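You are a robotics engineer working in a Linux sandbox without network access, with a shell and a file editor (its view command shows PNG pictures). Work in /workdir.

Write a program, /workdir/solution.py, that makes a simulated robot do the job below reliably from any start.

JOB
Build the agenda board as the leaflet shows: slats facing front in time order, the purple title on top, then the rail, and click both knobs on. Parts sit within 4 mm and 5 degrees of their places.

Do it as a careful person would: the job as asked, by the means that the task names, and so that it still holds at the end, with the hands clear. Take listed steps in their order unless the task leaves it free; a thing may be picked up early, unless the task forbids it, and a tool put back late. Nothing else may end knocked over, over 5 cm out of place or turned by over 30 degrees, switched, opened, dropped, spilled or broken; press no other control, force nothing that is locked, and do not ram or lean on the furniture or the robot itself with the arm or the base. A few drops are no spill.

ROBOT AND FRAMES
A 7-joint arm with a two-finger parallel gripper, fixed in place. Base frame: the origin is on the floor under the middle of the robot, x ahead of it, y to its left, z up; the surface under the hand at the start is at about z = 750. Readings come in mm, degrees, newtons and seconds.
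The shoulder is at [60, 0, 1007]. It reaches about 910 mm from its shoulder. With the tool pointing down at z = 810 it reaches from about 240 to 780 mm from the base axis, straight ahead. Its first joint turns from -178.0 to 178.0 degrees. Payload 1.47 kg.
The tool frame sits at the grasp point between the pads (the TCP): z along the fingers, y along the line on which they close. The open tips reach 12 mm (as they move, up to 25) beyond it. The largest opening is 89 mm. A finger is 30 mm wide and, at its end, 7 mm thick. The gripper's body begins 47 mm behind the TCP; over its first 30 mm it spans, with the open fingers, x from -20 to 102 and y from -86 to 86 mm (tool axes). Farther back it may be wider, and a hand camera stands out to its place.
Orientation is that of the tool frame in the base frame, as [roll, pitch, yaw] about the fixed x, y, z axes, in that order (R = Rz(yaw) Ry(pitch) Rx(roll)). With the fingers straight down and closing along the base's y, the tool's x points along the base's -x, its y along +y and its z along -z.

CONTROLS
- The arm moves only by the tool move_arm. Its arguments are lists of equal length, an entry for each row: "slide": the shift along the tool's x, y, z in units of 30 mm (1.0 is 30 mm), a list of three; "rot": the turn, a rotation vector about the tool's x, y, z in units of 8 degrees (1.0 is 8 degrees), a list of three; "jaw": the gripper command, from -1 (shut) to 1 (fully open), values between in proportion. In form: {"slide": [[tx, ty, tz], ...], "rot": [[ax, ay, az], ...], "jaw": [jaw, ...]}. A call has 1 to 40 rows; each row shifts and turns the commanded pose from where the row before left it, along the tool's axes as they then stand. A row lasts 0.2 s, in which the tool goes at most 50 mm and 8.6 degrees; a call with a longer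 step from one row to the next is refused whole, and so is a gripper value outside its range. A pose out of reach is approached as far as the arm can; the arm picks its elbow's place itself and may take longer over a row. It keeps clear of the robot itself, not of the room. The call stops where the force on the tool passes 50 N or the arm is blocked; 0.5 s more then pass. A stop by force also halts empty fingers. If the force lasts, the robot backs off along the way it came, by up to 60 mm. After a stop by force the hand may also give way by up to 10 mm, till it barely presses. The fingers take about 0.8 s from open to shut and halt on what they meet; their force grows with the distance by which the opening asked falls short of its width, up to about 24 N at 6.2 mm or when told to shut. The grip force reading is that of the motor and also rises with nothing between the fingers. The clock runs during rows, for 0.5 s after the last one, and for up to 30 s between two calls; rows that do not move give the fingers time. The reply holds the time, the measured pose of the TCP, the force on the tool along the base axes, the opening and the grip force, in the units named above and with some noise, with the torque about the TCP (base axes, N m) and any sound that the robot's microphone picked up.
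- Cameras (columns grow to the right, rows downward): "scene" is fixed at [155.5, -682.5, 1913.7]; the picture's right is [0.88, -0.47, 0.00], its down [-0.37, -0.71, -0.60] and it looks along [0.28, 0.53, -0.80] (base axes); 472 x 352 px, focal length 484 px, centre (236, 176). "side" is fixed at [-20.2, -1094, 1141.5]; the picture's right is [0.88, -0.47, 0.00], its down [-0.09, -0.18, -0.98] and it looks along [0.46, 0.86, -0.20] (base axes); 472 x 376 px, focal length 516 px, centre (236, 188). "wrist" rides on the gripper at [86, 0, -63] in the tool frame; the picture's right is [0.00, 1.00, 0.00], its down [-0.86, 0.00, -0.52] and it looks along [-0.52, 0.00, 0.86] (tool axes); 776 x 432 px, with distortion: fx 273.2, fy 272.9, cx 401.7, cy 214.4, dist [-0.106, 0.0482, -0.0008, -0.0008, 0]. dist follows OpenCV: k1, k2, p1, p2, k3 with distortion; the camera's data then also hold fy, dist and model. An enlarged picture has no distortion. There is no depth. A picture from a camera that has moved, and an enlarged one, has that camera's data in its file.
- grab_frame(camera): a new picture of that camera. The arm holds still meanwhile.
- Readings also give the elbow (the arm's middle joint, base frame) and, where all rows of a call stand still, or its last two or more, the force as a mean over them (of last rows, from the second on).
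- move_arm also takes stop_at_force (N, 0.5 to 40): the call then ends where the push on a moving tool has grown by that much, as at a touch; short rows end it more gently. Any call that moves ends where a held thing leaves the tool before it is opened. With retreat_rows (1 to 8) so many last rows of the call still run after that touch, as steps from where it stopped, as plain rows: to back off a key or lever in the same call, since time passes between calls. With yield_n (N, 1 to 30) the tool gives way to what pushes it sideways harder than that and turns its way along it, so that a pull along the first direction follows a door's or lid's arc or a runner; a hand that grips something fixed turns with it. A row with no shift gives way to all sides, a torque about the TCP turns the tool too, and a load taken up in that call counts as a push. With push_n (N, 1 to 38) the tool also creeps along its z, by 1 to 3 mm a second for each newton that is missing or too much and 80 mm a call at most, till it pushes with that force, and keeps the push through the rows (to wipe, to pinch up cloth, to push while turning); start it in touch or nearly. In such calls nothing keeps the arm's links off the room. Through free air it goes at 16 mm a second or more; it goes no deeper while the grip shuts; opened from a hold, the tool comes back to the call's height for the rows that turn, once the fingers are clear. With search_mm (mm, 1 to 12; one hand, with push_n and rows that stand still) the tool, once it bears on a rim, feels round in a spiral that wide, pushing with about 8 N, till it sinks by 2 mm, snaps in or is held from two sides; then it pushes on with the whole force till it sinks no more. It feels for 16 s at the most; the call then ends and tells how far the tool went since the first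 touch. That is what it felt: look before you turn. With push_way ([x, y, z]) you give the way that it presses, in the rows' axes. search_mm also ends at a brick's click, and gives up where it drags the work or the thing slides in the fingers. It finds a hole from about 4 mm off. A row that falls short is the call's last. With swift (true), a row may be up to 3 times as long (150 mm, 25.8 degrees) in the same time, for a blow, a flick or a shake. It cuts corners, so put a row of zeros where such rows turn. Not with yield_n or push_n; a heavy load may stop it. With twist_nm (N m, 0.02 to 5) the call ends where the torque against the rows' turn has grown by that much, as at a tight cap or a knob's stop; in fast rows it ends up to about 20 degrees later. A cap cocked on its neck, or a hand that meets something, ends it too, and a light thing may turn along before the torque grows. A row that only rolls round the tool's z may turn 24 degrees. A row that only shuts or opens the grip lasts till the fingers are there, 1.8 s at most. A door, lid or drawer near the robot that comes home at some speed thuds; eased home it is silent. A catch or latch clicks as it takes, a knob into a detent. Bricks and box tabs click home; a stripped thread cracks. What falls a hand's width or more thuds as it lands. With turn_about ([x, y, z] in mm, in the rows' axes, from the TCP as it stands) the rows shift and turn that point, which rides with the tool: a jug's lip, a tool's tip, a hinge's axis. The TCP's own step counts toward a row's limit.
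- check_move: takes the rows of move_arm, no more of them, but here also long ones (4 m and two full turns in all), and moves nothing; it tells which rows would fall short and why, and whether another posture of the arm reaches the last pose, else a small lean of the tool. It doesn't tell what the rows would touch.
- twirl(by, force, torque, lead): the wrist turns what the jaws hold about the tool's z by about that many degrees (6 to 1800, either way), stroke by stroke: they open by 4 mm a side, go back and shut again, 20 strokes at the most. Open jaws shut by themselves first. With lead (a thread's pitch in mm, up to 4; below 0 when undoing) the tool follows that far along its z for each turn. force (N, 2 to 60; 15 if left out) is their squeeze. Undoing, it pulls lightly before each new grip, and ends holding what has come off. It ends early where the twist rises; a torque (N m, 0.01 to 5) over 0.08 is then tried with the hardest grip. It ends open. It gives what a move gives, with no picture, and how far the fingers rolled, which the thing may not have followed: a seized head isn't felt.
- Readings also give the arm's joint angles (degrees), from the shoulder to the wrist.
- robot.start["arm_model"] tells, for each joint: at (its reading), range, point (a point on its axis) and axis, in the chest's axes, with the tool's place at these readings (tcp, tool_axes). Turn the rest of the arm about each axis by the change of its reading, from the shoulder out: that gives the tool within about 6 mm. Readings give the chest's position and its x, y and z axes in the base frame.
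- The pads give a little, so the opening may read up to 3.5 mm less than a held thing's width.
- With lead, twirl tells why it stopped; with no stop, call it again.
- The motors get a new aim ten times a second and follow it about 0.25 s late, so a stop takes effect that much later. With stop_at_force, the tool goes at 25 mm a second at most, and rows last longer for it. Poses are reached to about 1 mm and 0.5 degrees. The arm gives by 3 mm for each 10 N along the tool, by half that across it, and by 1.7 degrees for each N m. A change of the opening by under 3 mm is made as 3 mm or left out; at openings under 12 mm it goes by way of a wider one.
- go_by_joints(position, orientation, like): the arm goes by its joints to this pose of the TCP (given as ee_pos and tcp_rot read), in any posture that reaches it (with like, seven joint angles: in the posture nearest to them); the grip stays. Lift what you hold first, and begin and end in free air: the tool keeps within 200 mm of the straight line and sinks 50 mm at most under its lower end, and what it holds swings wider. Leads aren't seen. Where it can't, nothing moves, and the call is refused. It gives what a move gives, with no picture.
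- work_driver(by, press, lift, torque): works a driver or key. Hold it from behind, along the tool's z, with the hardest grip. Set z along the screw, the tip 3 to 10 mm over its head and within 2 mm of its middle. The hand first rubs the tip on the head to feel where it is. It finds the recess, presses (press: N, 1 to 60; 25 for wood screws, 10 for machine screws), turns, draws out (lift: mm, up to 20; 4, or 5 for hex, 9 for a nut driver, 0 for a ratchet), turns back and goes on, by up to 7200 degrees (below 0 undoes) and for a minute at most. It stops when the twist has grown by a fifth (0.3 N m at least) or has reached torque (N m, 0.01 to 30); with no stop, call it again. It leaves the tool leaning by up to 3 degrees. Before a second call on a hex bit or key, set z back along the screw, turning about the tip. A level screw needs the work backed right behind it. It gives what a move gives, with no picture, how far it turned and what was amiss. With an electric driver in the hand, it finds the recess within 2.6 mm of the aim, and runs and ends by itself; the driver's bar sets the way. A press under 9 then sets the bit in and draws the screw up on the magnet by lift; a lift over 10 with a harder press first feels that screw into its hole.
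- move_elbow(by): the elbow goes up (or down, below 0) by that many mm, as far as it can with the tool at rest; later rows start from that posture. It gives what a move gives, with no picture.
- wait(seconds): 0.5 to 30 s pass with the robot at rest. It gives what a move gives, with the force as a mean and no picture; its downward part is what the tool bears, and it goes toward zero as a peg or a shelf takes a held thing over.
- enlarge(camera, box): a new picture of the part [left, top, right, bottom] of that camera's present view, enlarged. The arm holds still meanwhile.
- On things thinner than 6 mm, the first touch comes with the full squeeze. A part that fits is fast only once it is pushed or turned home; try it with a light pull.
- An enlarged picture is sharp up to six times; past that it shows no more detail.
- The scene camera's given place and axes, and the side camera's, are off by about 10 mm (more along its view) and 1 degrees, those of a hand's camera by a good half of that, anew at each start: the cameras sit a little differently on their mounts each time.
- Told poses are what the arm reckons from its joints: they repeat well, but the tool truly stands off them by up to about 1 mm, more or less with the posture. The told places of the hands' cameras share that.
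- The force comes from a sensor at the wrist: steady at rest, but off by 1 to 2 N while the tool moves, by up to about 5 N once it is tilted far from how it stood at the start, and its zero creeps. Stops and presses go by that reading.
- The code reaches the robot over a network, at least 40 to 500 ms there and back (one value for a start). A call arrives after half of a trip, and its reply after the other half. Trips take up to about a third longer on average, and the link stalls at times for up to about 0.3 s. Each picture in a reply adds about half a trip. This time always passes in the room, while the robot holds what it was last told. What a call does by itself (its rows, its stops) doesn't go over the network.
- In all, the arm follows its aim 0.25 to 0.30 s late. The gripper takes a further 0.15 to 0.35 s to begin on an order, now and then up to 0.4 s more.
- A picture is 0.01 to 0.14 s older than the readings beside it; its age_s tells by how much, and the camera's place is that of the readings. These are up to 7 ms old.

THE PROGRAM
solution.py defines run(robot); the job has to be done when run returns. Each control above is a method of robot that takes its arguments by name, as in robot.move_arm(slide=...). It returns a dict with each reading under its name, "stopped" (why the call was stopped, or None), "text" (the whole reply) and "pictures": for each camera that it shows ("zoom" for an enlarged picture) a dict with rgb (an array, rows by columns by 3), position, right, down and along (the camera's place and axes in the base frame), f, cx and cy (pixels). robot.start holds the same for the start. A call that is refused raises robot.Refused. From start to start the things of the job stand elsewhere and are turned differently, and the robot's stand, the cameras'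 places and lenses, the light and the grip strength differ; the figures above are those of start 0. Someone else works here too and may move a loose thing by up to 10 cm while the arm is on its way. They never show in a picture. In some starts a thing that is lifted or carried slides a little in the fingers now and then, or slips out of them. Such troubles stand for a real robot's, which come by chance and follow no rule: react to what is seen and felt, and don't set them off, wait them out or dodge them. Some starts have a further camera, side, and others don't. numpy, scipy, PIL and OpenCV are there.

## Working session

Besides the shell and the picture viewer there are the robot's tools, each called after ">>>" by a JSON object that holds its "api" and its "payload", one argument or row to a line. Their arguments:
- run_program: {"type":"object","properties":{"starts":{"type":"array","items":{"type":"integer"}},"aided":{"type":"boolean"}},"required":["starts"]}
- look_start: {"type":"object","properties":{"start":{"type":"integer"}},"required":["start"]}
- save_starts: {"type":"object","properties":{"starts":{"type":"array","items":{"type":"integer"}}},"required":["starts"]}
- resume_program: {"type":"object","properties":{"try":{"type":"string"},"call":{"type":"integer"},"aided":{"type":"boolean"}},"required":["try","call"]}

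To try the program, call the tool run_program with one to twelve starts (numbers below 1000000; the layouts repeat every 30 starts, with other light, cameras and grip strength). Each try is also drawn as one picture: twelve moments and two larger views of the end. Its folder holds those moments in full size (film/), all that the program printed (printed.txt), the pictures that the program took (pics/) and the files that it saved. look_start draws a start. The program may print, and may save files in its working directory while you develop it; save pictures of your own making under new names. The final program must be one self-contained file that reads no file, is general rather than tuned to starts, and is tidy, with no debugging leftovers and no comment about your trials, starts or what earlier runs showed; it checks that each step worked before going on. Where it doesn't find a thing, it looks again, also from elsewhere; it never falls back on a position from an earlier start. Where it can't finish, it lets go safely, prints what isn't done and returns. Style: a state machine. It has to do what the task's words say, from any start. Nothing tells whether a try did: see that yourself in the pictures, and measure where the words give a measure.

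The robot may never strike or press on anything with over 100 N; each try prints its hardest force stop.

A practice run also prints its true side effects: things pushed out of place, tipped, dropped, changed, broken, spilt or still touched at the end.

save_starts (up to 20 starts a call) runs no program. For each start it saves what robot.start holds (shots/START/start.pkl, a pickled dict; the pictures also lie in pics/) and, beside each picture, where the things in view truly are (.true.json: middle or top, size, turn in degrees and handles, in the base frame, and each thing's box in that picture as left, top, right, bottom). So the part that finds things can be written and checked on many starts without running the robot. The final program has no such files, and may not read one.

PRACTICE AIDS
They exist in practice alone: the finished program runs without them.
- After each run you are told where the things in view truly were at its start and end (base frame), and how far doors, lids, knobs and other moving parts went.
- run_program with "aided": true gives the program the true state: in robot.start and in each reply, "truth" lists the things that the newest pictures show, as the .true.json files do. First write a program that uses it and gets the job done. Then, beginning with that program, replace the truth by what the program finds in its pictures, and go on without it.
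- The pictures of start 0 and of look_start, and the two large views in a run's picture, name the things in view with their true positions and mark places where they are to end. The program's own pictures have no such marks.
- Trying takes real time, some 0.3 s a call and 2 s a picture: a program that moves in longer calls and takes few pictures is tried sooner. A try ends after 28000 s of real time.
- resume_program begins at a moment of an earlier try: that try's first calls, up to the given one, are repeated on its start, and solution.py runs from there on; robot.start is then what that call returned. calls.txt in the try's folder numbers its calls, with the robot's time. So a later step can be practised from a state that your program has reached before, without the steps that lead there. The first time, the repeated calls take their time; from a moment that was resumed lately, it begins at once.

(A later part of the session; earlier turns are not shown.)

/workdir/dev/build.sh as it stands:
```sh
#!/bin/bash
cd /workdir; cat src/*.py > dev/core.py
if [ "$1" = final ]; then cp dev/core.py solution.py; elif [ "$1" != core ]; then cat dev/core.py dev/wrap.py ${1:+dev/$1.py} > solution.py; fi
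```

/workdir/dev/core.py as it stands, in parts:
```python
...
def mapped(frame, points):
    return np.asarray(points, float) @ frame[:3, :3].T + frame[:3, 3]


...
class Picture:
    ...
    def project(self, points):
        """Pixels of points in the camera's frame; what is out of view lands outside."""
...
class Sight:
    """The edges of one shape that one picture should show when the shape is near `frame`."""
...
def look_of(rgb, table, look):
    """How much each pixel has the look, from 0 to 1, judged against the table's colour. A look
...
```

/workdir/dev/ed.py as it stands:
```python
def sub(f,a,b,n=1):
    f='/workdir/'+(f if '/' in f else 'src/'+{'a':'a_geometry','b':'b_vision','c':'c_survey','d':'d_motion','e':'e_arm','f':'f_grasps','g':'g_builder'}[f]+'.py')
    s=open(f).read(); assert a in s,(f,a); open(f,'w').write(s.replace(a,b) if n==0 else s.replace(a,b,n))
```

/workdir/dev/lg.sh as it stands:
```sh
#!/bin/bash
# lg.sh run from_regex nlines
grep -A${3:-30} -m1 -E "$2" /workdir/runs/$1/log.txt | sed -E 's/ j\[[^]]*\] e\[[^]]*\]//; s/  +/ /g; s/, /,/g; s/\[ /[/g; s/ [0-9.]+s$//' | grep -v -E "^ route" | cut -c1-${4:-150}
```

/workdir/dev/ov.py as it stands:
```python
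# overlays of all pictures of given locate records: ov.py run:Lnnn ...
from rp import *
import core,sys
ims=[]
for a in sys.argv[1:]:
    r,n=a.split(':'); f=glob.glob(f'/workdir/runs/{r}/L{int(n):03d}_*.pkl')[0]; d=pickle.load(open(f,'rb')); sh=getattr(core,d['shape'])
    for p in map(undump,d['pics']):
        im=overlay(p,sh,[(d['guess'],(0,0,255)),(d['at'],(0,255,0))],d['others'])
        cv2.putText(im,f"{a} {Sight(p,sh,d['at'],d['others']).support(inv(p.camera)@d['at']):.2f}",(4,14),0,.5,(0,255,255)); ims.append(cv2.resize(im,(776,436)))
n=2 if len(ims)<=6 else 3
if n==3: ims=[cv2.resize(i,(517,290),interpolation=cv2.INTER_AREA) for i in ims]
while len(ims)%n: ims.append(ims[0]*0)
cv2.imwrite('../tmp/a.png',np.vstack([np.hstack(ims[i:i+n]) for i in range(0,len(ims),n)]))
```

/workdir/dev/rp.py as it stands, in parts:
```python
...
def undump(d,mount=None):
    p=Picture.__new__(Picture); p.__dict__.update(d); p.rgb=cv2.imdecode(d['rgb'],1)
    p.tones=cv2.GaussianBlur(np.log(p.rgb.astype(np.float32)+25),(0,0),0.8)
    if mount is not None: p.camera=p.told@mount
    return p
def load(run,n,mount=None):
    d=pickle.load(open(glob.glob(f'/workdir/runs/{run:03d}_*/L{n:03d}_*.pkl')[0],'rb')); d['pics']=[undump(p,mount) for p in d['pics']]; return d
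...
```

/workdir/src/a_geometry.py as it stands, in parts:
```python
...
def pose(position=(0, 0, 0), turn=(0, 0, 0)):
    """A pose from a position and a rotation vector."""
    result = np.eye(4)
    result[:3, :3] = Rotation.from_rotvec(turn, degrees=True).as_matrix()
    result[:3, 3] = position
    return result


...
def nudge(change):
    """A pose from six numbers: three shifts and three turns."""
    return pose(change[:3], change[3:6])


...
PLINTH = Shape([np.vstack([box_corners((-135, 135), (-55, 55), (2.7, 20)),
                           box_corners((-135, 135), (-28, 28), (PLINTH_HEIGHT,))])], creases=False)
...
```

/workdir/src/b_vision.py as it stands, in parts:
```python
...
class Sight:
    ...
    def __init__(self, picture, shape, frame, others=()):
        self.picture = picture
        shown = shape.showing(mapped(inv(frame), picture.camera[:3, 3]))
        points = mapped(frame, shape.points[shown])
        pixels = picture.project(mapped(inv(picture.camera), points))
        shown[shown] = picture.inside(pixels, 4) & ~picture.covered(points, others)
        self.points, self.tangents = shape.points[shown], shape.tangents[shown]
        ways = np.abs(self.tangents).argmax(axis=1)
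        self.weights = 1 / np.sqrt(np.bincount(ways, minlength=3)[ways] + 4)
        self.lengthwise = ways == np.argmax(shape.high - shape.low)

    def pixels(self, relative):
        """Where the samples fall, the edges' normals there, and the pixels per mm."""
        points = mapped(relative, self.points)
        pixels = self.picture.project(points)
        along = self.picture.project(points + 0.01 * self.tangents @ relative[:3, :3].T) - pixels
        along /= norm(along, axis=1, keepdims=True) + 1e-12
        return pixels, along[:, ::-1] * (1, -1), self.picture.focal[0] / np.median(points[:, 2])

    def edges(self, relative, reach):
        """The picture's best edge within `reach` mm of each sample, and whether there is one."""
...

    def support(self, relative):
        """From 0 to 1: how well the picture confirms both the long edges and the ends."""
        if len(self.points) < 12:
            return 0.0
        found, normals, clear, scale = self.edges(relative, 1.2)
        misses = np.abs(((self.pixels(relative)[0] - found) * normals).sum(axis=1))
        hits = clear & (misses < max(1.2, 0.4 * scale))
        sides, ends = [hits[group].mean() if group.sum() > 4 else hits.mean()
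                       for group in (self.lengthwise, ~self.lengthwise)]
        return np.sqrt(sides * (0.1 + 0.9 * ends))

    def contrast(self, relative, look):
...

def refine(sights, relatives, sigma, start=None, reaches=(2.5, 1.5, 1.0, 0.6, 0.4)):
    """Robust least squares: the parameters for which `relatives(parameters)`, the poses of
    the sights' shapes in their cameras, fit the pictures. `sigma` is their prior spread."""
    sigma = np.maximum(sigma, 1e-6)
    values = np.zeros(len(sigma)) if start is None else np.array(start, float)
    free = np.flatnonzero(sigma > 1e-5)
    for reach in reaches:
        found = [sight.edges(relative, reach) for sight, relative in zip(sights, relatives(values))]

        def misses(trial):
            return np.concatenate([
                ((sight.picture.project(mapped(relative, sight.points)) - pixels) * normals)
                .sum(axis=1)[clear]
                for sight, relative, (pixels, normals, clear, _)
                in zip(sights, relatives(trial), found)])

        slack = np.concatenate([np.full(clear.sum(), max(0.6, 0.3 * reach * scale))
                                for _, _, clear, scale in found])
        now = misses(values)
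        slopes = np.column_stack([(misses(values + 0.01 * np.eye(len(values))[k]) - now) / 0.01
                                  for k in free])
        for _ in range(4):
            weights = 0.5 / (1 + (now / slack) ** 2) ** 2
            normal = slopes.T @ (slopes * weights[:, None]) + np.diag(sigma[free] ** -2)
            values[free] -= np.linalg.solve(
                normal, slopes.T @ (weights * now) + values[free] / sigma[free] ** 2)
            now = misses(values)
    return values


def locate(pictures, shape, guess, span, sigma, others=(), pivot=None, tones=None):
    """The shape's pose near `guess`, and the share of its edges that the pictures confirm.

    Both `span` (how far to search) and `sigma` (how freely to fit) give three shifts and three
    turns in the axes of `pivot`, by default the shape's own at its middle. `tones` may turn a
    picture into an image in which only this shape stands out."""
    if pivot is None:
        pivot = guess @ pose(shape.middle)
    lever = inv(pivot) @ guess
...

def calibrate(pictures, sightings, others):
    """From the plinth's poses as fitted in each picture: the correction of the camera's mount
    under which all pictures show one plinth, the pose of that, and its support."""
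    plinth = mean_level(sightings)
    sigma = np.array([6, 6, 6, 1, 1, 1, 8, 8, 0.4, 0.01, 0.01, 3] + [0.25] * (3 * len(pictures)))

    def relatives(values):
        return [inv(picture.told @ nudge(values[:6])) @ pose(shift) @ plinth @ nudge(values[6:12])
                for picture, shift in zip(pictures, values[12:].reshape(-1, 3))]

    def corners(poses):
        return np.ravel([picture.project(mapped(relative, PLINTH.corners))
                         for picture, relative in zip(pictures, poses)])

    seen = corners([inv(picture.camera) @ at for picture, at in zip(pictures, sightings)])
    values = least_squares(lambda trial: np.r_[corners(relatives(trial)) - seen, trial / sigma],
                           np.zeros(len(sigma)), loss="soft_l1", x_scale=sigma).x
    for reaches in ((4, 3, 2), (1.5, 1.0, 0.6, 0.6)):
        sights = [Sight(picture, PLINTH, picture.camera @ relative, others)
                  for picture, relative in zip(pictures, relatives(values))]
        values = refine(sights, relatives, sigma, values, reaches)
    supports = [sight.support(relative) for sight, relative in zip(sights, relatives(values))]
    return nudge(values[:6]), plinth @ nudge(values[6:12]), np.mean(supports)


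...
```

```bash
cd /workdir/dev; python3 scan.py '014*'; for s in 8 15; do echo "--- $s"; ./lg.sh 014_start$s '== STUDY' 45 170 | grep -v -E '^ #|truth' | head -30; done
```

```text
014_start2 elbow5 GAUGE knob:L080 d[-4,0,2] r[0,7,0] | INSERT knob:L082 d[-4,0,3] r[0,7,0]
014_start5 elbow13 !!INSERT the post stopped short of its place | PICK teal:L032=0.56 | PICK knob:L076=0.08 | !!PICK the knob is no longer there | !!FIND the knob was not found
014_start8 elbow6 !!STUDY the plinth was not found | GAUGE blue:L031 d[4,0,8] r[0,-2,0] | GAUGE blue:L036 d[3,0,7] r[0,-2,0] | PLAN teal hop | GAUGE teal:L048 d[2,0,5] r[0,0,0] | INSERT teal:L050 d[-1,0,-9] r[0,-3,0] | GAUGE green:L056 d[1,0,4] r[0,0,0] | PLAN yellow hop | GAUGE yellow:L064 d[4,0,6] r[0,-2,0] | PLAN red hop | GAUGE red:L080 d[1,0,4] r[0,0,0] | GAUGE red:L086 d[1,0,5] r[0,0,0] | GAUGE purple:L093 d[4,1,7] r[0,-2,0] | GAUGE knob:L106=0.44 | INSERT knob:L109=0.54
014_start9 elbow10 CHECK blue:L027=0.42 | PICK teal:L030=0.59 | GAUGE knob:L077=0.51 | GAUGE knob:L078=0.51 | INSERT knob:L079=0.31 | INSERT knob:L080 d[-4,1,10] r[0,-9,0] | !!INSERT the knob did not click | GAUGE knob:L083 d[9,0,-15] r[0,-3,0] | INSERT knob:L085 d[8,0,-17] r[0,0,0] | INSERT knob:L086 d[-4,-1,0] r[0,0,0] | !!INSERT the knob did not click | GAUGE knob:L088 d[4,0,-1] r[0,-6,0] | !!INSERT the knob did not click | GAUGE knob:L092 d[11,0,-11] r[0,-12,0] | INSERT knob:L097=0.32 | INSERT knob:L098 d[0,1,5] r[0,-13,0] | !!INSERT the knob did not click | GAUGE knob:L101 d[4,0,-6] r[0,8,0] | INSERT knob:L103 d[5,0,-6] r[0,-13,0] | !!INSERT the knob did not click | GAUGE knob:L105=0.48 | GAUGE knob:L106 d[3,0,-15] r[0,-10,0]
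014_start14 elbow4 INSERT post:L012=0.59 | GAUGE yellow:L042=0.31 | INSERT knob:L076 d[4,0,1] r[0,-14,0] | !!INSERT the knob stopped short of its place | !!INSERT the knob stopped short of its place | !!INSERT the knob stopped short of its place | GAUGE knob:L087=0.59 | GAUGE knob:L095 d[-5,-1,2] r[0,6,0] | INSERT knob:L097 d[2,0,-1] r[0,-4,0]
014_start15 elbow2 !!STUDY the plinth was not found | GAUGE red:L057=0.47 | GAUGE red:L058 d[2,0,7] r[0,-4,0] | !!INSERT the red stopped short of its place | GAUGE red:L062 d[0,0,5] r[0,-3,0] | INSERT purple:L070 d[4,0,0] r[0,0,0] | !!INSERT the slat did not enter the grooves | CHECK purple:L074 d[-5,0,0] r[0,0,0] | INSERT rail:L079 d[-2,0,0] r[0,4,0]
014_start17 elbow6 INSERT post:L012=0.55 | CHECK blue:L029=0.44 | CHECK blue:L030=0.49 | !!INSERT the knob stopped short of its place | PICK knob:L084=0.00 | !!PICK the knob is no longer there | !!FIND the knob was not found | INSERT knob:L091 d[-5,0,4] r[0,4,0]
014_start18 elbow7 PLAN teal hop | PLAN red hop | GAUGE purple:L068 d[1,-1,7] r[0,-4,0] | GAUGE knob:L081=0.56 | GAUGE knob:L082 d[-4,-1,2] r[0,7,0] | CARRY knob:#289 thud stopped in row 11: the held thing left the t | !!CARRY the arm was stopped on its way | GAUGE knob:L086=0.55 | GAUGE knob:L087 d[-4,-1,2] r[0,7,0] | !!FIND the knob was not found | !!PICK the fingers missed the knob | !!PICK the fingers missed the knob | !!PICK the knob is no longer there | !!PICK the knob is no longer there | PICK knob:L102=0.58 | !!PICK the fingers missed the knob | !!PICK the fingers missed the knob | GAUGE knob:L107=0.45 | INSERT knob:L109=0.51 | INSERT knob:L110 d[6,0,-6] r[0,-9,0] | !!INSERT the knob was stopped above its place | GAUGE knob:L112=0.00
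014_start19 elbow3 INSERT post:L017=0.46 | INSERT post:L018=0.46 | GAUGE blue:L025 d[-2,0,6] r[0,-1,0] | INSERT blue:#76  stopped in row 10: the held thing left the tool; | !!INSERT the slat did not enter the grooves | CHECK blue:L028=0.35 | CHECK blue:L029 d[5,1,0] r[0,0,-1] | CHECK blue:L030=0.35 | !!CHECK the blue is not in its place | !!FIND the blue was not found | !!FIND the blue was not found | !!FIND the blue was not found | !!FIND the blue was not found | !!FIND the blue was not found | !!FIND the blue was not found
014_start21 elbow8 INSERT post:L011=0.53 | INSERT post:L012 d[-4,0,9] r[0,5,0] | GAUGE blue:L025 d[2,-1,5] r[0,-2,0] | GAUGE blue:L030 d[2,-1,5] r[0,-1,0] | INSERT orange:L057 d[-3,0,-2] r[0,4,0] | INSERT orange:L058 d[-4,0,-7] r[0,4,0] | CHECK red:L067 d[4,0,0] r[0,0,0] | GAUGE knob:L083=0.37 | GAUGE knob:L084=0.46 | !!GAUGE the knob doesn't show in the hand | GAUGE knob:L087=0.52 | GAUGE knob:L088=0.48 | INSERT knob:L089=0.37 | INSERT knob:L090 d[-5,0,5] r[0,8,0] | !!FIND the knob was not found | GAUGE knob:L098=0.33 | GAUGE knob:L099=0.58 | INSERT knob:L100=0.37 | INSERT knob:L101=0.53
--- 8
== STUDY post call 5 real 7
 spot dark (516,125,16) (619,157,16) (413,93,16) (730,-362,70) (852,115,86)
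 L001_PLINTH sup 0.97 d [4.64 2.55 9.63] r [-0.5 0.36 1.54] at [519.81 128.21 759.63] r[-0.49 0.36 17.1 ]
 L002_PLINTH sup 0.53 d [-3.24 15.37 -2.24] r [0.02 0.08 0.14] at [512.16 141.94 747.76] r[0.02 0.08 17.25]
 L003_PLINTH sup 0.74 d [-13.41 -17.84 -6.46] r [0.12 0.4 0.11] at [508.3 114.07 743.54] r[0.12 0.4 17.29]
 L004_PLINTH sup 0.49 d [16.09 -19.92 0.7 ] r [0.02 -0.13 0.06] at [534.72 113.83 750.7 ] r[0.02 -0.13 17.28]
 calib [-12.43 -6.11 15.21] [0.67 1.87 -4.02] [519.37 125.9 750.11] r[0. -0. 21.68] 0.51
 L005_PLINTH sup 0.32 d [-33.11 12.42 -5.83] r [-0.49 0.02 1.41] at [584.13 159.49 744.17] r[-0.49 0.03 16.98]
 L006_PLINTH sup 0.31 d [45.61 12.88 -5.54] r [-0.55 0.15 1.26] at [453.34 117.29 744.46] r[-0.55 0.16 16.82]
!! TROUBLE STUDY the plinth was not found
== RECOVER post call 18 real 37
== SURVEY post call 18 real 37
== STUDY post call 24 real 46
 spot dark (516,125,16) (619,157,16) (411,99,16) (735,-451,78) (761,-346,78)
--- 15
== STUDY post call 5 real 8
 spot dark (492,-2,23) (410,86,86) (592,38,23) (394,-48,23) (851,-11,86)
 L001_PLINTH sup 0.35 d [2.81 22.08 0.86] r [0.22 -0.07 -6.87] at [485.62 19.45 750.86] r[0.22 -0.06 16.47]
 L002_PLINTH sup 0.23 d [26.65 24.31 0.91] r [0.07 -0.03 9.12] at [388.17 114.65 750.91] r[0.07 -0.04 94.71]
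 L003_PLINTH sup 0.21 d [-32.07 14.14 3.15] r [0.11 0.28 -5.1 ] at [556.98 38.3 753.15] r[0.1 0.29 18.25]
!! TROUBLE STUDY the plinth was not found
== RECOVER post call 11 real 23
== SURVEY post call 11 real 23
== STUDY post call 17 real 31
 spot dark (486,34,8) (755,-588,93) (593,46,8) (378,23,8) (697,-497,156)
 L004_PLINTH sup 1.00 d [-4.44 3.22 -5.35] r [0.2 -0.28 -2.06] at [480.75 37.12 744.65] r[0.21 -0.28 5.72]
 L005_PLINTH sup 0.95 d [-8.5 -6.68 -3.84] r [-0.52 0.45 0.02] at [472.83 29.43 746.16] r[-0.52 0.45 5.73]
 L006_PLINTH sup 0.93 d [4.33 1.01 -1.07] r [1.1 0.08 -0.28] at [480.93 35.08 748.93] r[1.1 0.09 5.45]
```

```bash
cd /workdir/dev; cat rp.py; python3 ov.py 014_start8:1 014_start8:2 014_start8:3 014_start8:4 014_start15:1 014_start15:4; ./lg.sh 014_start8 '== STUDY post call 24' 25 170 | grep -v -E '^ #|truth'; grep -m1 plinth ../runs/014_start8/log.txt
```

```text
from core import *
import pickle,glob,time
np.set_printoptions(precision=2,suppress=True,linewidth=200)
def undump(d,mount=None):
    p=Picture.__new__(Picture); p.__dict__.update(d); p.rgb=cv2.imdecode(d['rgb'],1)
    p.tones=cv2.GaussianBlur(np.log(p.rgb.astype(np.float32)+25),(0,0),0.8)
    if mount is not None: p.camera=p.told@mount
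    return p
def load(run,n,mount=None):
    d=pickle.load(open(glob.glob(f'/workdir/runs/{run:03d}_*/L{n:03d}_*.pkl')[0],'rb')); d['pics']=[undump(p,mount) for p in d['pics']]; return d
def fmt(T): return f'{T[:3,3]} r{Rotation.from_matrix(T[:3,:3]).as_euler("xyz",degrees=True)}'
def overlay(pic, shape, frames, others=()):
    im = pic.rgb[:, :, ::-1].copy()
    for fr, col in frames:
        s = Sight(pic, shape, fr, others)
        for u, v in pic.project(mapped(inv(pic.camera) @ fr, s.points)) if len(s.points) else ():
            cv2.circle(im, (int(u * 16), int(v * 16)), 14, col, -1, cv2.LINE_AA, 4)
    return im
== STUDY post call 24 real 46
 spot dark (516,125,16) (619,157,16) (411,99,16) (735,-451,78) (761,-346,78)
 L007_PLINTH sup 0.96 d [5.18 2.61 9.9 ] r [-0.5 0.26 1.52] at [520.34 128.42 759.9 ] r[-0.49 0.27 17.08]
 L008_PLINTH sup 0.54 d [-4.11 15.63 -1.25] r [0.01 0.14 0.15] at [511.78 142.15 748.75] r[0.01 0.14 17.23]
 L009_PLINTH sup 0.77 d [-13.42 -17.37 -6.46] r [0.2 0.35 0.18] at [508.22 114.76 743.54] r[0.2 0.35 17.33]
 L010_PLINTH sup 0.53 d [16.66 1.56 0.17] r [-0.08 -0.16 0.01] at [528.96 134.86 750.17] r[-0.08 -0.16 17.22]
 calib [-4.84 -3.84 12.19] [0.57 -0.47 -0.42] [520.23 138.43 750.09] r[0. -0. 17.54] 0.97
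 print 0.265
 print 0.0
 print 0.0
 print 0.0
 print 0.0
 print 0.0
     truth agenda plinth (520.0, 138.0, 768.0) 18.0 0
```

View /workdir/tmp/a.png

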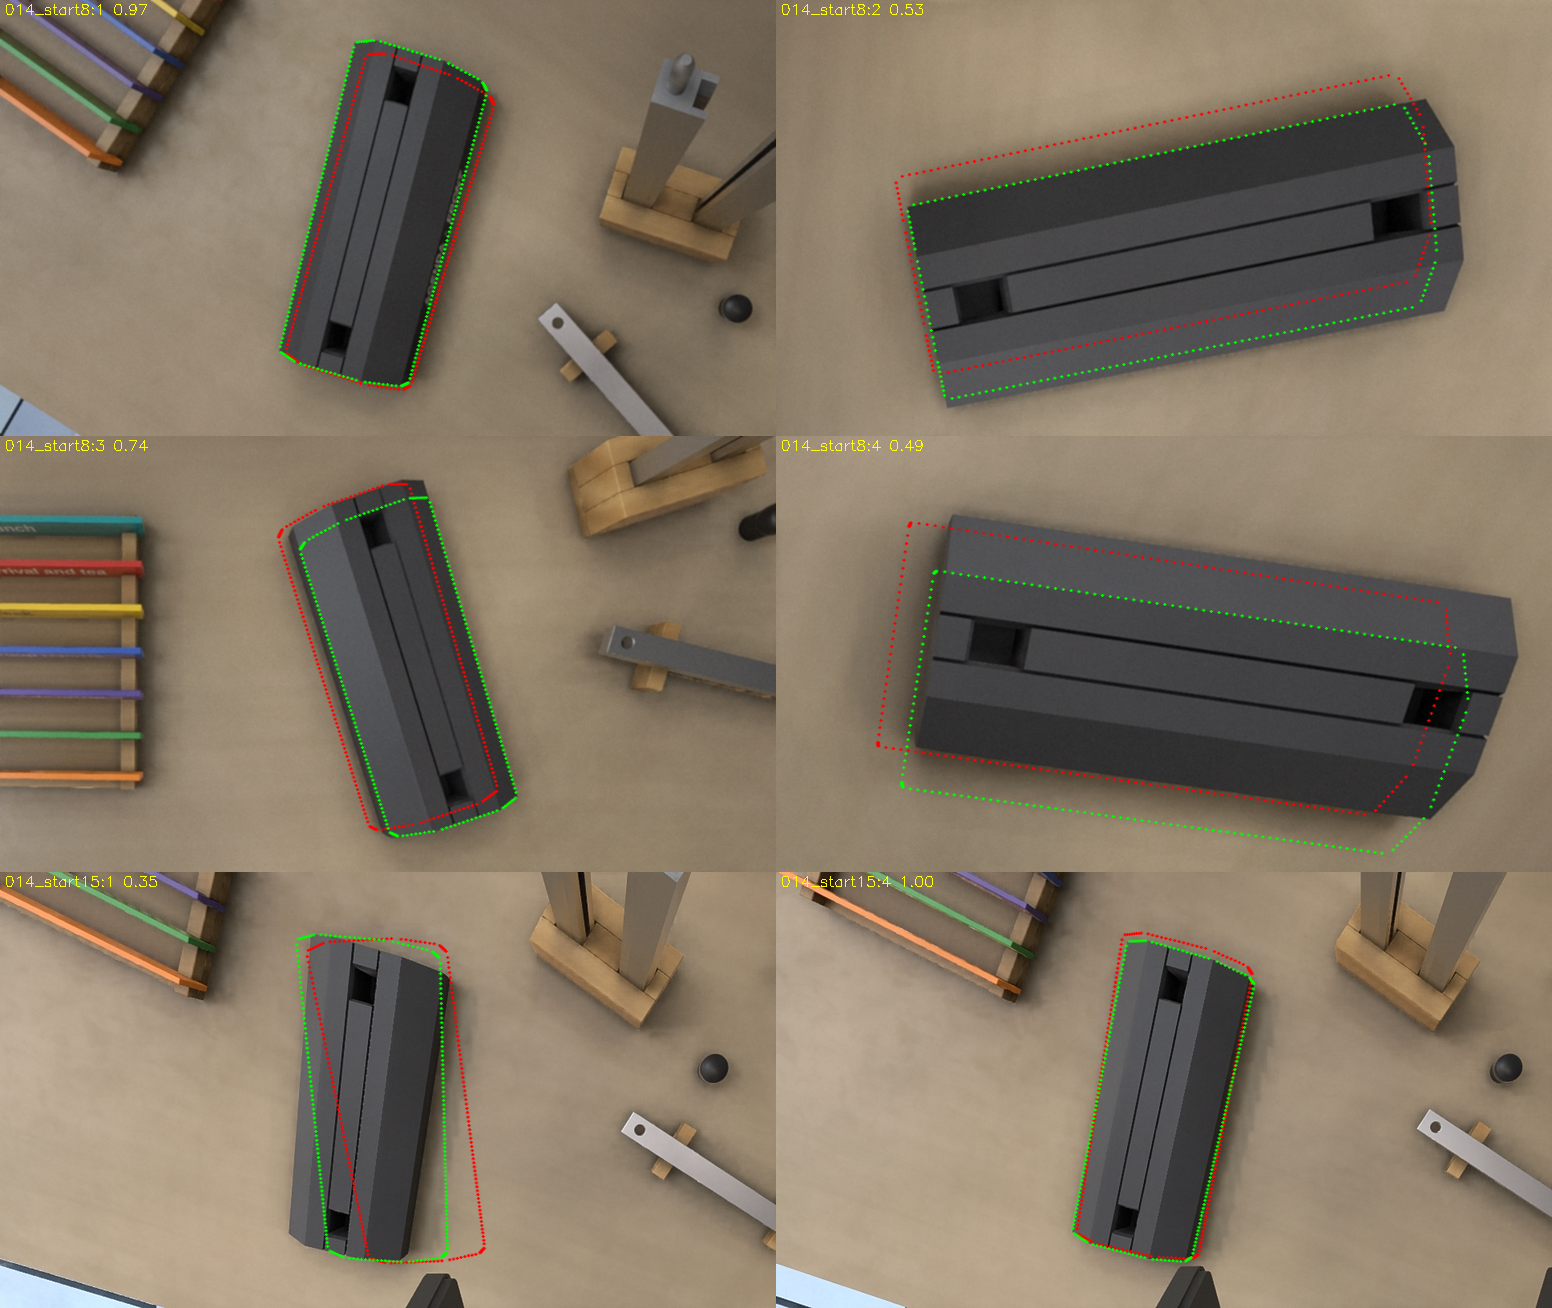

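```bash
cd /workdir/dev; python3 ov.py 014_start21:11 014_start21:12 014_start19:17 014_start9:27 014_start17:29; ./lg.sh 014_start21 '== GAUGE post' 16 150 | grep -v -E '^ #'; echo; ./lg.sh 014_start5 '== INSERT post' 60 170 | grep -v truth | head -40
```

```text
== GAUGE post call 23 real 69
 L010_POST sup 0.88 d [-0.34 -0.75 0.43] r [0.14 0.38 0.03] at [711.45 -88.71 793.99] r[0.02 0.43 -110.62]
== CARRY post call 24 real 71
 truth grooved post (741.0,25.0,920.0) 165.0 0
 truth grooved post (741.0,96.0,919.0) 165.0 1
== INSERT post call 26 real 75
 truth grooved post (741.0,95.0,919.0) 165.0 1
 L011_POST sup 0.53 d [-0.18 0.02 0.12] r [0.07 0.04 -0.03] at [744.5 94.21 809.95] r[-0.18 0.19 165.19]
 L012_POST sup 0.63 d [-3.67 0.39 9.31] r [-0.08 5.42 -0.02] at [757.97 89.77 801.77] r[-0.04 5.57 165.19]
 L013_PLINTH sup 1.00 d [0.09 -0.63 0.31] r [0. 0.01 0.03] at [679.05 111.3 750.45] r[0. -0. 165.16]

== INSERT post call 31 real 79
 #32 enlarge [337,153,467,243] (436,776,3) f1309.3
 #33 enlarge [335,207,464,432] (436,776,3) f500.2
 L012_POST sup 0.84 d [0.41 0.01 -0.75] r [-0.04 -0.2 0.05] at [531.57 72.83 811.3 ] r[-0.3 0.06 133.38]
 L013_PLINTH sup 1.00 d [-0.04 -0.64 0.93] r [0.01 0.01 -0.02] at [484.35 119.26 750.94] r[-0. -0.01 133.66]
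 #34 84.1 move11 4 [558.1,42.8,977.7] [-179.3,-20.5,-46.8] F[0.0,0.0,-1.3] w17.9 
 #35 85.4 move2 [556.4,43.2,978.5] [-179.3,-20.5,-46.8] F[0.0,0.0,-1.3] w17.9 
 #36 86.7 move2 [556.4,43.1,978.0] [-179.3,-20.5,-46.8] F[-0.1,0.3,-1.1] w17.9 
 #37 88.2 move7 5 [557.1,43.3,974.4] [-179.4,-20.5,-46.8] F[-0.2,-0.1,0.0] w17.9 stopped in row 3: the force on the tool changed by as much as was aske
 #38 89.7 move7 9 [556.9,42.7,973.6] [-179.4,-20.5,-46.8] F[0.1,-0.2,-1.2] w17.9 stopped in row 3: the force on the tool changed by as much as was aske
!! TROUBLE INSERT the post stopped short of its place
== RECOVER post call 38 real 89
 #39 90.8 move1 [556.3,42.7,983.4] [-179.3,-20.5,-46.8] F[0.1,-0.1,-1.3] w17.9 
== GAUGE post call 39 real 90
 #40 enlarge [325,201,465,432] (436,776,3) f487.8
 L014_POST sup 0.84 d [0.12 -0.01 0. ] r [-0.09 -0.18 -0.07] at [558.31 43.55 796.18] r[-0.22 -0.11 133.45]
== CARRY post call 40 real 91
 #41 92.9 move2 [529.4,73.2,998.8] [-179.2,-20.6,-46.7] F[0.0,0.1,-1.6] w17.9 
== INSERT post call 41 real 93
 #42 enlarge [339,154,468,244] (436,776,3) f1309.3
 #43 enlarge [333,207,462,432] (436,776,3) f500.2
 L015_POST sup 0.83 d [-0.32 -0.02 -0.26] r [0.05 0.07 -0.01] at [531.68 74.29 811.97] r[-0.37 0.04 133.6 ]
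 L016_PLINTH sup 1.00 d [-0.12 -0.48 0.85] r [0.01 0.01 -0.01] at [484.25 119.4 750.85] r[-0. -0.01 133.68]
 #44 97.5 move11 4 [557.0,43.4,978.4] [-179.2,-20.6,-46.7] F[-0.1,0.1,-1.2] w17.9 
 #45 98.9 move2 [556.7,42.4,978.0] [-179.2,-20.6,-46.7] F[-0.1,0.2,-1.4] w17.9 
 #46 100.4 move7 5 [556.7,42.3,973.7] [-179.2,-20.6,-46.7] F[0.1,0.4,-1.4] w17.9 stopped in row 3: the force on the tool changed by as much as was aske
 #47 102.7 move7 9 [556.9,41.6,946.3] [-179.6,-20.5,-46.6] F[-2.1,-0.8,2.8] w17.9 
== RELEASE post call 47 real 103
 #48 enlarge [324,202,465,432] (436,776,3) f489.6
 L017_POST sup 0.83 d [0.3 -0.01 0.54] r [-0.16 -0.11 -0.04] at [558.12 41.87 759.04] r[0.16 -0.09 133.63]
 #49 105.7 move1 [556.5,41.7,946.3] [-179.5,-20.6,-46.6] F[-0.5,-0.1,-0.1] w33.6 
 #50 107.4 move4 [557.1,42.4,1008.8] [-179.3,-20.7,-46.6] F[0.0,0.2,-0.3] w33.6 
== CHECK post call 50 real 107
 #51 109.1 move1 [557.2,42.3,1008.5] [-179.3,-20.7,-46.6] F[-0.1,0.2,-0.2] w89.0 
 #52 112.2 move10 [536.4,85.2,1066.2] [-179.9,-4.2,10.0] F[0.4,0.0,-0.1] w89.0 
 #53 enlarge [394,114,523,228] (436,776,3) f1012.2
 L018_POST sup 0.91 d [-0.26 0.07 0.44] r [-0.06 0.08 -0.03] at [557.9 42.95 757.93] r[-0.06 0.08 133.65]
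== FIND post call 53 real 111
== PLAN post call 53 real 111
 grasp [0. 0. 188.62] r[180. -20. 90.] lean 0.0 direct True
```

View /workdir/tmp/a.png

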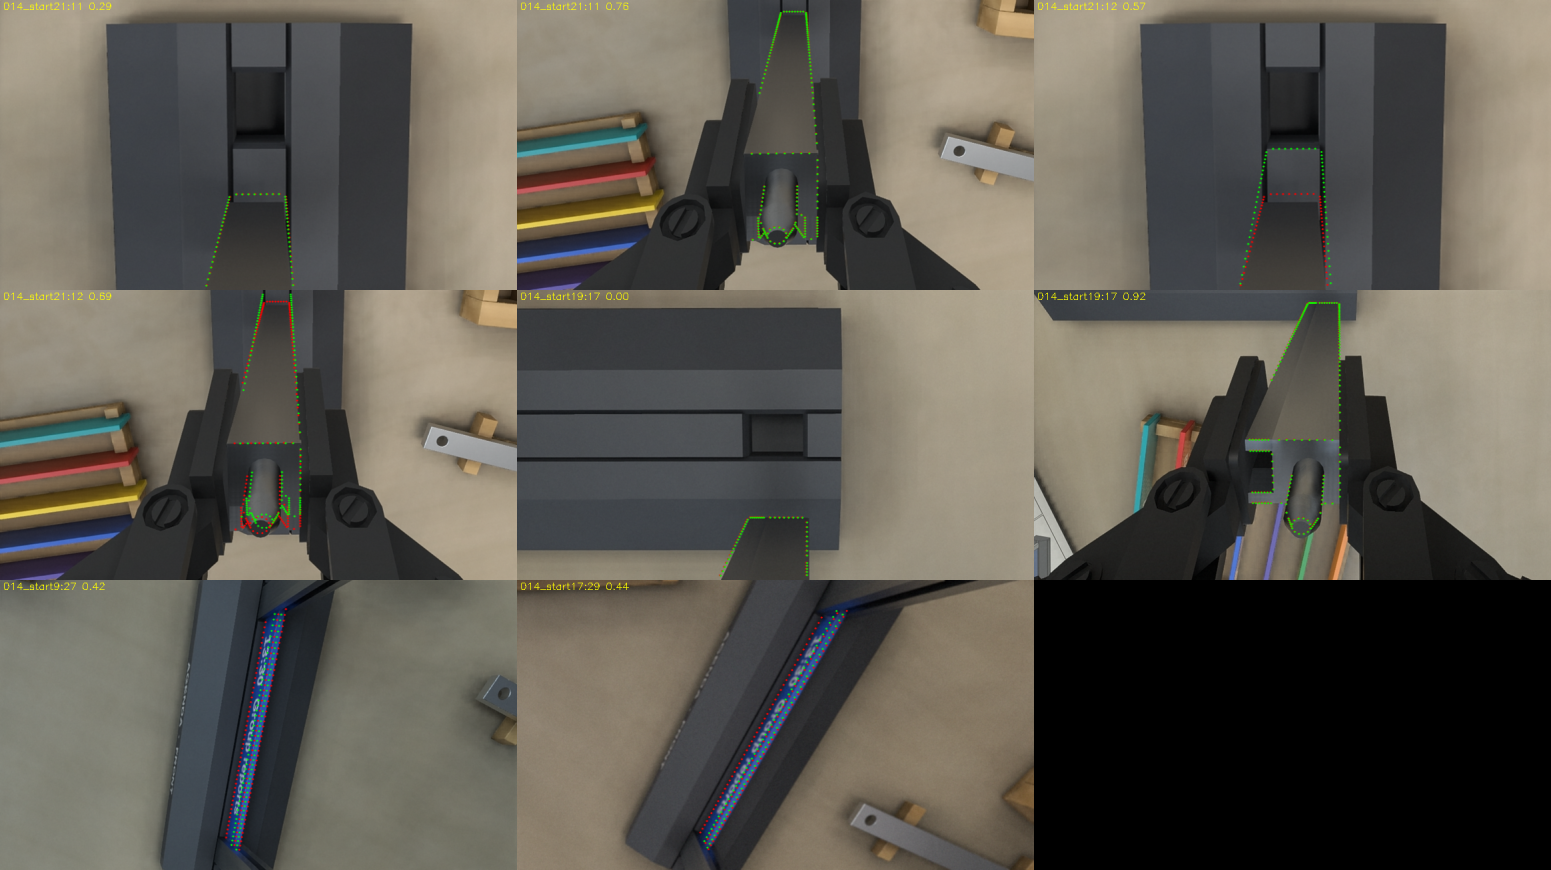

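```bash
cd /workdir/dev; cat > zoom.py <<'EOF'
from rp import *
import core,sys
ims=[]
for a in sys.argv[1:]:
    r,n,x,y=a.split(':'); x=int(x);y=int(y); f=glob.glob(f'/workdir/runs/{r}/L{int(n):03d}_*.pkl')[0]; d=pickle.load(open(f,'rb')); sh=getattr(core,d['shape'])
    p=undump(d['pics'][0]); k=4
    im=cv2.resize(p.rgb[y:y+150,x:x+130,::-1],None,fx=k,fy=k,interpolation=cv2.INTER_CUBIC)
    for fr,col in ((d['guess'],(0,0,255)),(d['at'],(0,255,0))):
        s=Sight(p,sh,fr,d['others'])
        for u,v in p.project(mapped(inv(p.camera)@fr,s.points)): cv2.circle(im,(int((u-x+.5)*k),int((v-y+.5)*k)),2,col,-1)
    ims.append(im)
cv2.imwrite('../tmp/a.png',np.hstack(ims))
EOF
python3 zoom.py 014_start9:27:330:20 014_start9:27:290:280 014_start17:29:400:20; grep -h -A6 "== CHECK blue" ../runs/014_start{9,17}/log.txt | grep -E "L0|truth|contrast"
```

```text
  L027_SLAT sup 0.42 d [ 0.   -2.64 -0.03] r [0.   0.   0.02] at [421.84  36.73 785.93] r[   0.     -0.   -160.87] 0.1s
  contrast 0.13
  L029_SLAT sup 0.44 d [ 3.01 -1.34 -0.04] r [ 0.   -0.   -0.08] at [498.57 158.05 785.96] r[   0.     -0.   -171.99] 0.1s
  contrast 0.12
```

View /workdir/tmp/a.png

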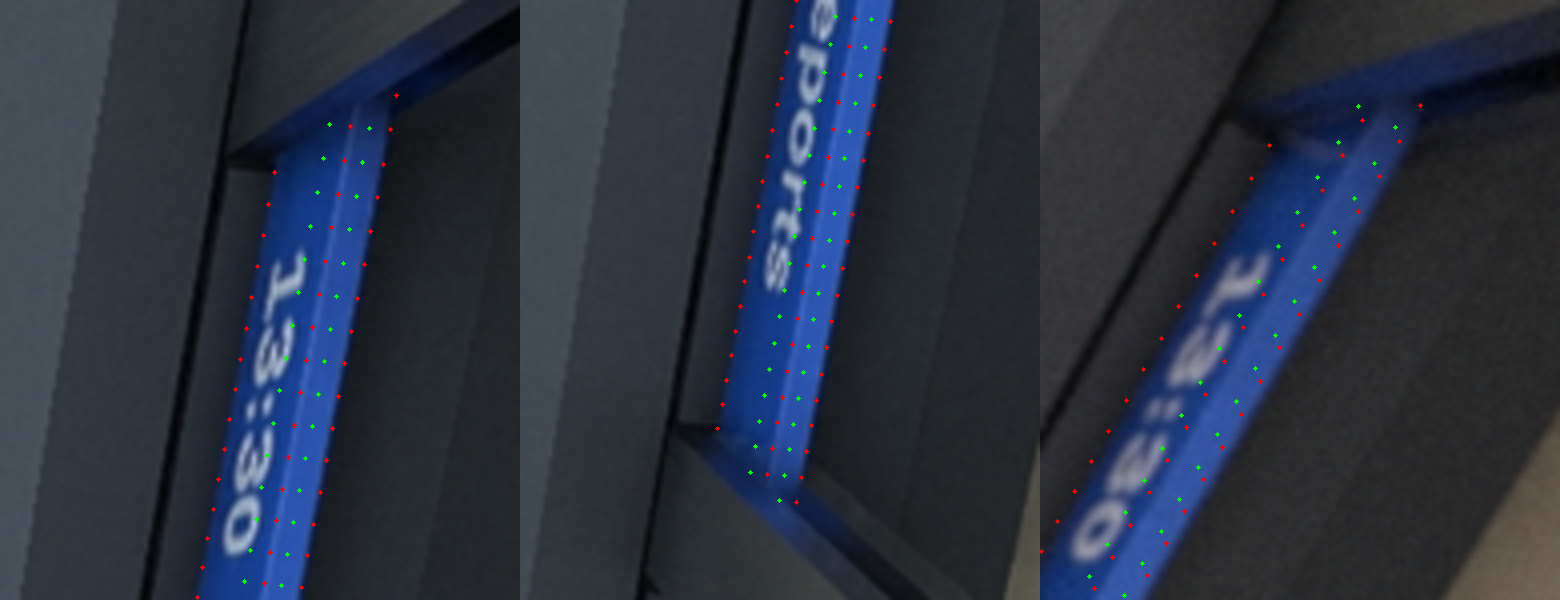

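```bash
cd /workdir/dev; cat ed.py; cp -r ../src ../tmp/src_014; python3 - <<'EOF'
from ed import sub
sub('b', '''        self.lengthwise = ways == np.argmax(shape.high - shape.low)
''', '''        size = shape.high - shape.low
        self.lengthwise = size[ways] > 2 * np.median(size)
''')
sub('b', '''    def support(self, relative):
        """From 0 to 1: how well the picture confirms both the long edges and the ends."""
        if len(self.points) < 12:
            return 0.0
        found, normals, clear, scale = self.edges(relative, 1.2)
        misses = np.abs(((self.pixels(relative)[0] - found) * normals).sum(axis=1))
        hits = clear & (misses < max(1.2, 0.4 * scale))
        sides, ends = [hits[group].mean() if group.sum() > 4 else hits.mean()
                       for group in (self.lengthwise, ~self.lengthwise)]
        return np.sqrt(sides * (0.1 + 0.9 * ends))
''', '''    def hits(self, relative):
        """Which samples lie on an edge of the picture."""
        found, normals, clear, scale = self.edges(relative, 1.2)
        misses = np.abs(((self.pixels(relative)[0] - found) * normals).sum(axis=1))
        return clear & (misses < max(1.2, 0.4 * scale))
''')
sub('b', '''def refine(sights,''', '''def support_of(sights, relatives):
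    """From 0 to 1: how well the pictures confirm both the long edges and the ends."""
    if not sights:
        return 0.0
    hits = np.concatenate([sight.hits(relative) for sight, relative in zip(sights, relatives)])
    lengthwise = np.concatenate([sight.lengthwise for sight in sights])
    sides, ends = [hits[group].mean() if group.sum() > 4 else hits.mean()
                   for group in (lengthwise, ~lengthwise)]
    return np.sqrt(sides * (0.1 + 0.9 * ends))


def refine(sights,''')
s=open('../src/b_vision.py').read()
a=s.index('def locate('); b=s.index('def calibrate(')
s=s[:a]+'''def likely_changes(sights, pivot, lever, span, tones, count):
    """Searches a grid of changes of pose for the best few that are far apart. Yields each with
    the grid's step; where the span is small, no change at all comes first."""
    squares = mapped(lever, sights[0].points) ** 2
    radii = np.sqrt(np.percentile(squares.sum(axis=1, keepdims=True) - squares, 80, axis=0))
    travel = np.array(span) * np.r_[1, 1, 1, np.radians(radii)]
    step = 1.2
    if travel.max() < 7:
        yield np.zeros(6), step
    while np.prod(2 * np.ceil(travel / step) + 1) > 16000:
        step *= 1.1
    changes = np.array(list(itertools.product(*[
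        np.linspace(-reach, reach, 2 * int(np.ceil(way / step)) + 1)
        for reach, way in zip(span, travel)])))
    trials = np.tile(np.eye(4), (len(changes), 1, 1))
    trials[:, :3, :3] = Rotation.from_rotvec(changes[:, 3:], degrees=True).as_matrix()
    trials[:, :3, 3] = changes[:, :3]
    scores = sum(sight.scores(inv(sight.picture.camera) @ pivot @ trials @ lever, step,
                              tones(sight.picture)) for sight in sights)
    for _ in range(count):
        if scores.max() >= 0:
            best = changes[scores.argmax()]
            scores[np.abs((changes - best) * travel / np.maximum(span, 1e-9)).max(axis=1) < 2.5 * step] = -1
            yield best, step


def locate(pictures, shape, guess, span, sigma, others=(), pivot=None, tones=None):
    """The shape's pose near `guess`, and the share of its edges that the pictures confirm.

    Both `span` (how far to search) and `sigma` (how freely to fit) give three shifts and three
    turns in the axes of `pivot`, by default the shape's own at its middle. `tones` may turn a
    picture into an image in which only this shape stands out."""
    if pivot is None:
        pivot = guess @ pose(shape.middle)
    lever = inv(pivot) @ guess

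    def sights_at(frame):
        sights = [Sight(picture, shape, frame, others) for picture in pictures]
        return [sight for sight in sights if len(sight.points) >= 12]

    def relatives(change):
        return [inv(sight.picture.camera) @ pivot @ nudge(change) @ lever for sight in sights]

    best, sights = (guess, 0.0), sights_at(guess)
    for values, step in sights and likely_changes(
            sights, pivot, lever, span, tones or (lambda picture: picture.tones), 1 if tones else 3):
        for reaches in ((1.5 * step, step, 1.0), (1.0, 0.6, 0.4)):
            sights = sights_at(pivot @ nudge(values) @ lever)
            if sights:
                values = refine(sights, relatives, sigma, values, reaches)
        support = support_of(sights, relatives(values))
        if support > best[1] + 0.03:
            best = pivot @ nudge(values) @ lever, support
        if support > 0.92:
            break
    return best


'''+s[b:]
s=s.replace('''    supports = [sight.support(relative) for sight, relative in zip(sights, relatives(values))]
    return nudge(values[:6]), plinth @ nudge(values[6:12]), np.mean(supports)''','''    return nudge(values[:6]), plinth @ nudge(values[6:12]), support_of(sights, relatives(values))''')
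open('../src/b_vision.py','w').write(s)
EOF
./build.sh core
cat > t12.py <<'EOF'
# plinth search variants on recorded STUDY sightings
from rp import *
import sys,re
for f in sorted(glob.glob('/workdir/runs/01[234]_*/L00?_PLINTH.pkl')):
    d=pickle.load(open(f,'rb'))
    if d['span'][0]<20: continue
    p=undump(d['pics'][0]); w=d['white']; s=d['span'][0]
    t=time.time()
    a,sa=locate([p],PLINTH,d['guess'],(s,s,16,0,0,20 if s>30 else 4),(20,20,12,1,1,12),d['others'],tones=lambda q:look_of(q.rgb,w,'dark'))
    t=time.time()-t
    if min(sa,d['sup'])<0.85: print(f.split('/')[-2][:12],f[-15:-11],'old %.2f new %.2f'%(d['sup'],sa),(a[:3,3]-d['at'][:3,3]).round(),'%.1fs'%t)
EOF
timeout 500 python3 t12.py
```

```text
def sub(f,a,b,n=1):
    f='/workdir/'+(f if '/' in f else 'src/'+{'a':'a_geometry','b':'b_vision','c':'c_survey','d':'d_motion','e':'e_arm','f':'f_grasps','g':'g_builder'}[f]+'.py')
    s=open(f).read(); assert a in s,(f,a); open(f,'w').write(s.replace(a,b) if n==0 else s.replace(a,b,n))
012_start3 L001 old 0.36 new 0.14 [ -7. -22.  18.] 0.4s
012_start4 L001 old 0.55 new 0.96 [-2.  4.  5.] 0.4s
012_start6 L004 old 0.81 new 0.96 [-1. -1.  1.] 0.5s
012_start9 L001 old 0.65 new 1.00 [  2.   9. -12.] 0.3s
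012_start9 L002 old 0.82 new 0.99 [-3. -1. -2.] 0.4s
012_start9 L003 old 0.71 new 0.95 [ 2. -2. -5.] 0.4s
012_start9 L004 old 0.73 new 0.99 [ 2.  1. -1.] 0.4s
012_start9 L005 old 0.46 new 0.42 [ 48.  27. -14.] 0.3s
012_start9 L006 old 0.34 new 0.30 [-11.  -4.  -0.] 0.4s
012_start9 L007 old 0.30 new 0.36 [-10.   7. -15.] 0.4s
012_start9 L008 old 0.27 new 0.11 [ -8. -51.   1.] 0.4s
013_start12 L002 old 0.84 new 0.94 [-0.  0.  0.] 0.5s
013_start13 L001 old 0.58 new 0.92 [ 0. -4. -6.] 0.5s
013_start13 L002 old 0.83 new 0.92 [-0. -0. -0.] 0.5s
013_start14 L001 old 0.31 new 0.40 [61. -2. 12.] 0.4s
013_start14 L002 old 0.51 new 0.61 [25. -1. 10.] 0.5s
013_start15 L003 old 0.84 new 0.93 [ 2. -2. -5.] 0.5s
013_start15 L004 old 0.83 new 0.97 [ 2.  0. -1.] 0.5s
013_start19 L002 old 0.84 new 1.00 [ 2. -0. -1.] 0.5s
013_start3 L001 old 0.26 new 0.11 [-12. -38.   8.] 0.5s
013_start9 L001 old 0.59 new 1.00 [  2.   9. -12.] 0.4s
013_start9 L004 old 0.76 new 0.99 [ 2.  1. -1.] 0.4s
013_start9 L005 old 0.38 new 0.37 [  8.  14. -15.] 0.4s
013_start9 L006 old 0.26 new 0.37 [  8.  14. -15.] 0.3s
013_start9 L007 old 0.16 new 0.29 [ 2. -4. -2.] 0.3s
013_start9 L008 old 0.08 new 0.07 [-40.  12.   2.] 0.4s
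013_start9 L009 old 0.14 new 0.17 [ 22. -27.  20.] 0.3s
014_start15 L001 old 0.35 new 1.00 [-6. 17. -7.] 0.4s
014_start15 L002 old 0.23 new 0.23 [2. 1. 4.] 0.3s
014_start15 L003 old 0.21 new 0.33 [ 7.  6. -9.] 0.3s
014_start8 L002 old 0.53 new 1.00 [-1.  2. 17.] 0.3s
014_start8 L003 old 0.74 new 1.00 [ 4. 16. 20.] 0.3s
014_start8 L004 old 0.49 new 0.95 [-5. 24. 15.] 0.3s
014_start8 L005 old 0.32 new 0.33 [34.  0. 14.] 0.4s
014_start8 L006 old 0.31 new 0.32 [-1. -7. 10.] 0.3s
014_start8 L008 old 0.54 new 1.00 [-1.  2. 16.] 0.3s
014_start8 L009 old 0.77 new 1.00 [ 4. 16. 20.] 0.3s
014_start9 L002 old 0.85 new 0.85 [-0. -0. -0.] 0.3s
014_start9 L003 old 0.84 new 0.94 [ 3. -2. -5.] 0.3s
```

```bash
cd /workdir/dev; sed -i 's/Sight(p,sh,d\[.at.\],d\[.others.\]).support(inv(p.camera)@d\[.at.\])/support_of([Sight(p,sh,d["at"],d["others"])],[inv(p.camera)@d["at"]])/; s/cv2.putText(im,f"{a} {support_of(\[Sight(p,sh,d\["at"\],d\["others"\])\],\[inv(p.camera)@d\["at"\]\]):.2f}"/cv2.putText(im,a+" %.2f"%d["sup"]/' ov.py; grep putText ov.py; python3 ov.py 013_start3:1 013_start14:1 013_start14:2 013_start9:5; grep -h "spot dark" ../runs/013_start{3,14}/log.txt; grep -h -m1 "agenda plinth" ../runs/013_start{3,14}/log.txt
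```

```text
        cv2.putText(im,a+" %.2f"%d["sup"],(4,14),0,.5,(0,255,255)); ims.append(cv2.resize(im,(776,436)))
  spot dark (497,719,0;0.70) (552,262,156;0.69) (242,719,0;0.59) (362,719,0;0.58) (452,304,156;0.32) (647,210,148;0.30) (604,716,0;0.26) (741,-299,86;0.25) 1.2s
  spot dark (490,730,179;0.74) (379,732,179;0.60) (511,236,62;0.59) (250,734,179;0.58) (459,142,62;0.30) (564,330,62;0.24) (715,-312,179;0.24) (598,725,179;0.22) 0.7s
     truth agenda plinth (555.0, 265.0, 768.0) -22.0 0
     truth agenda plinth (507.0, 232.0, 768.0) 61.0 0
```

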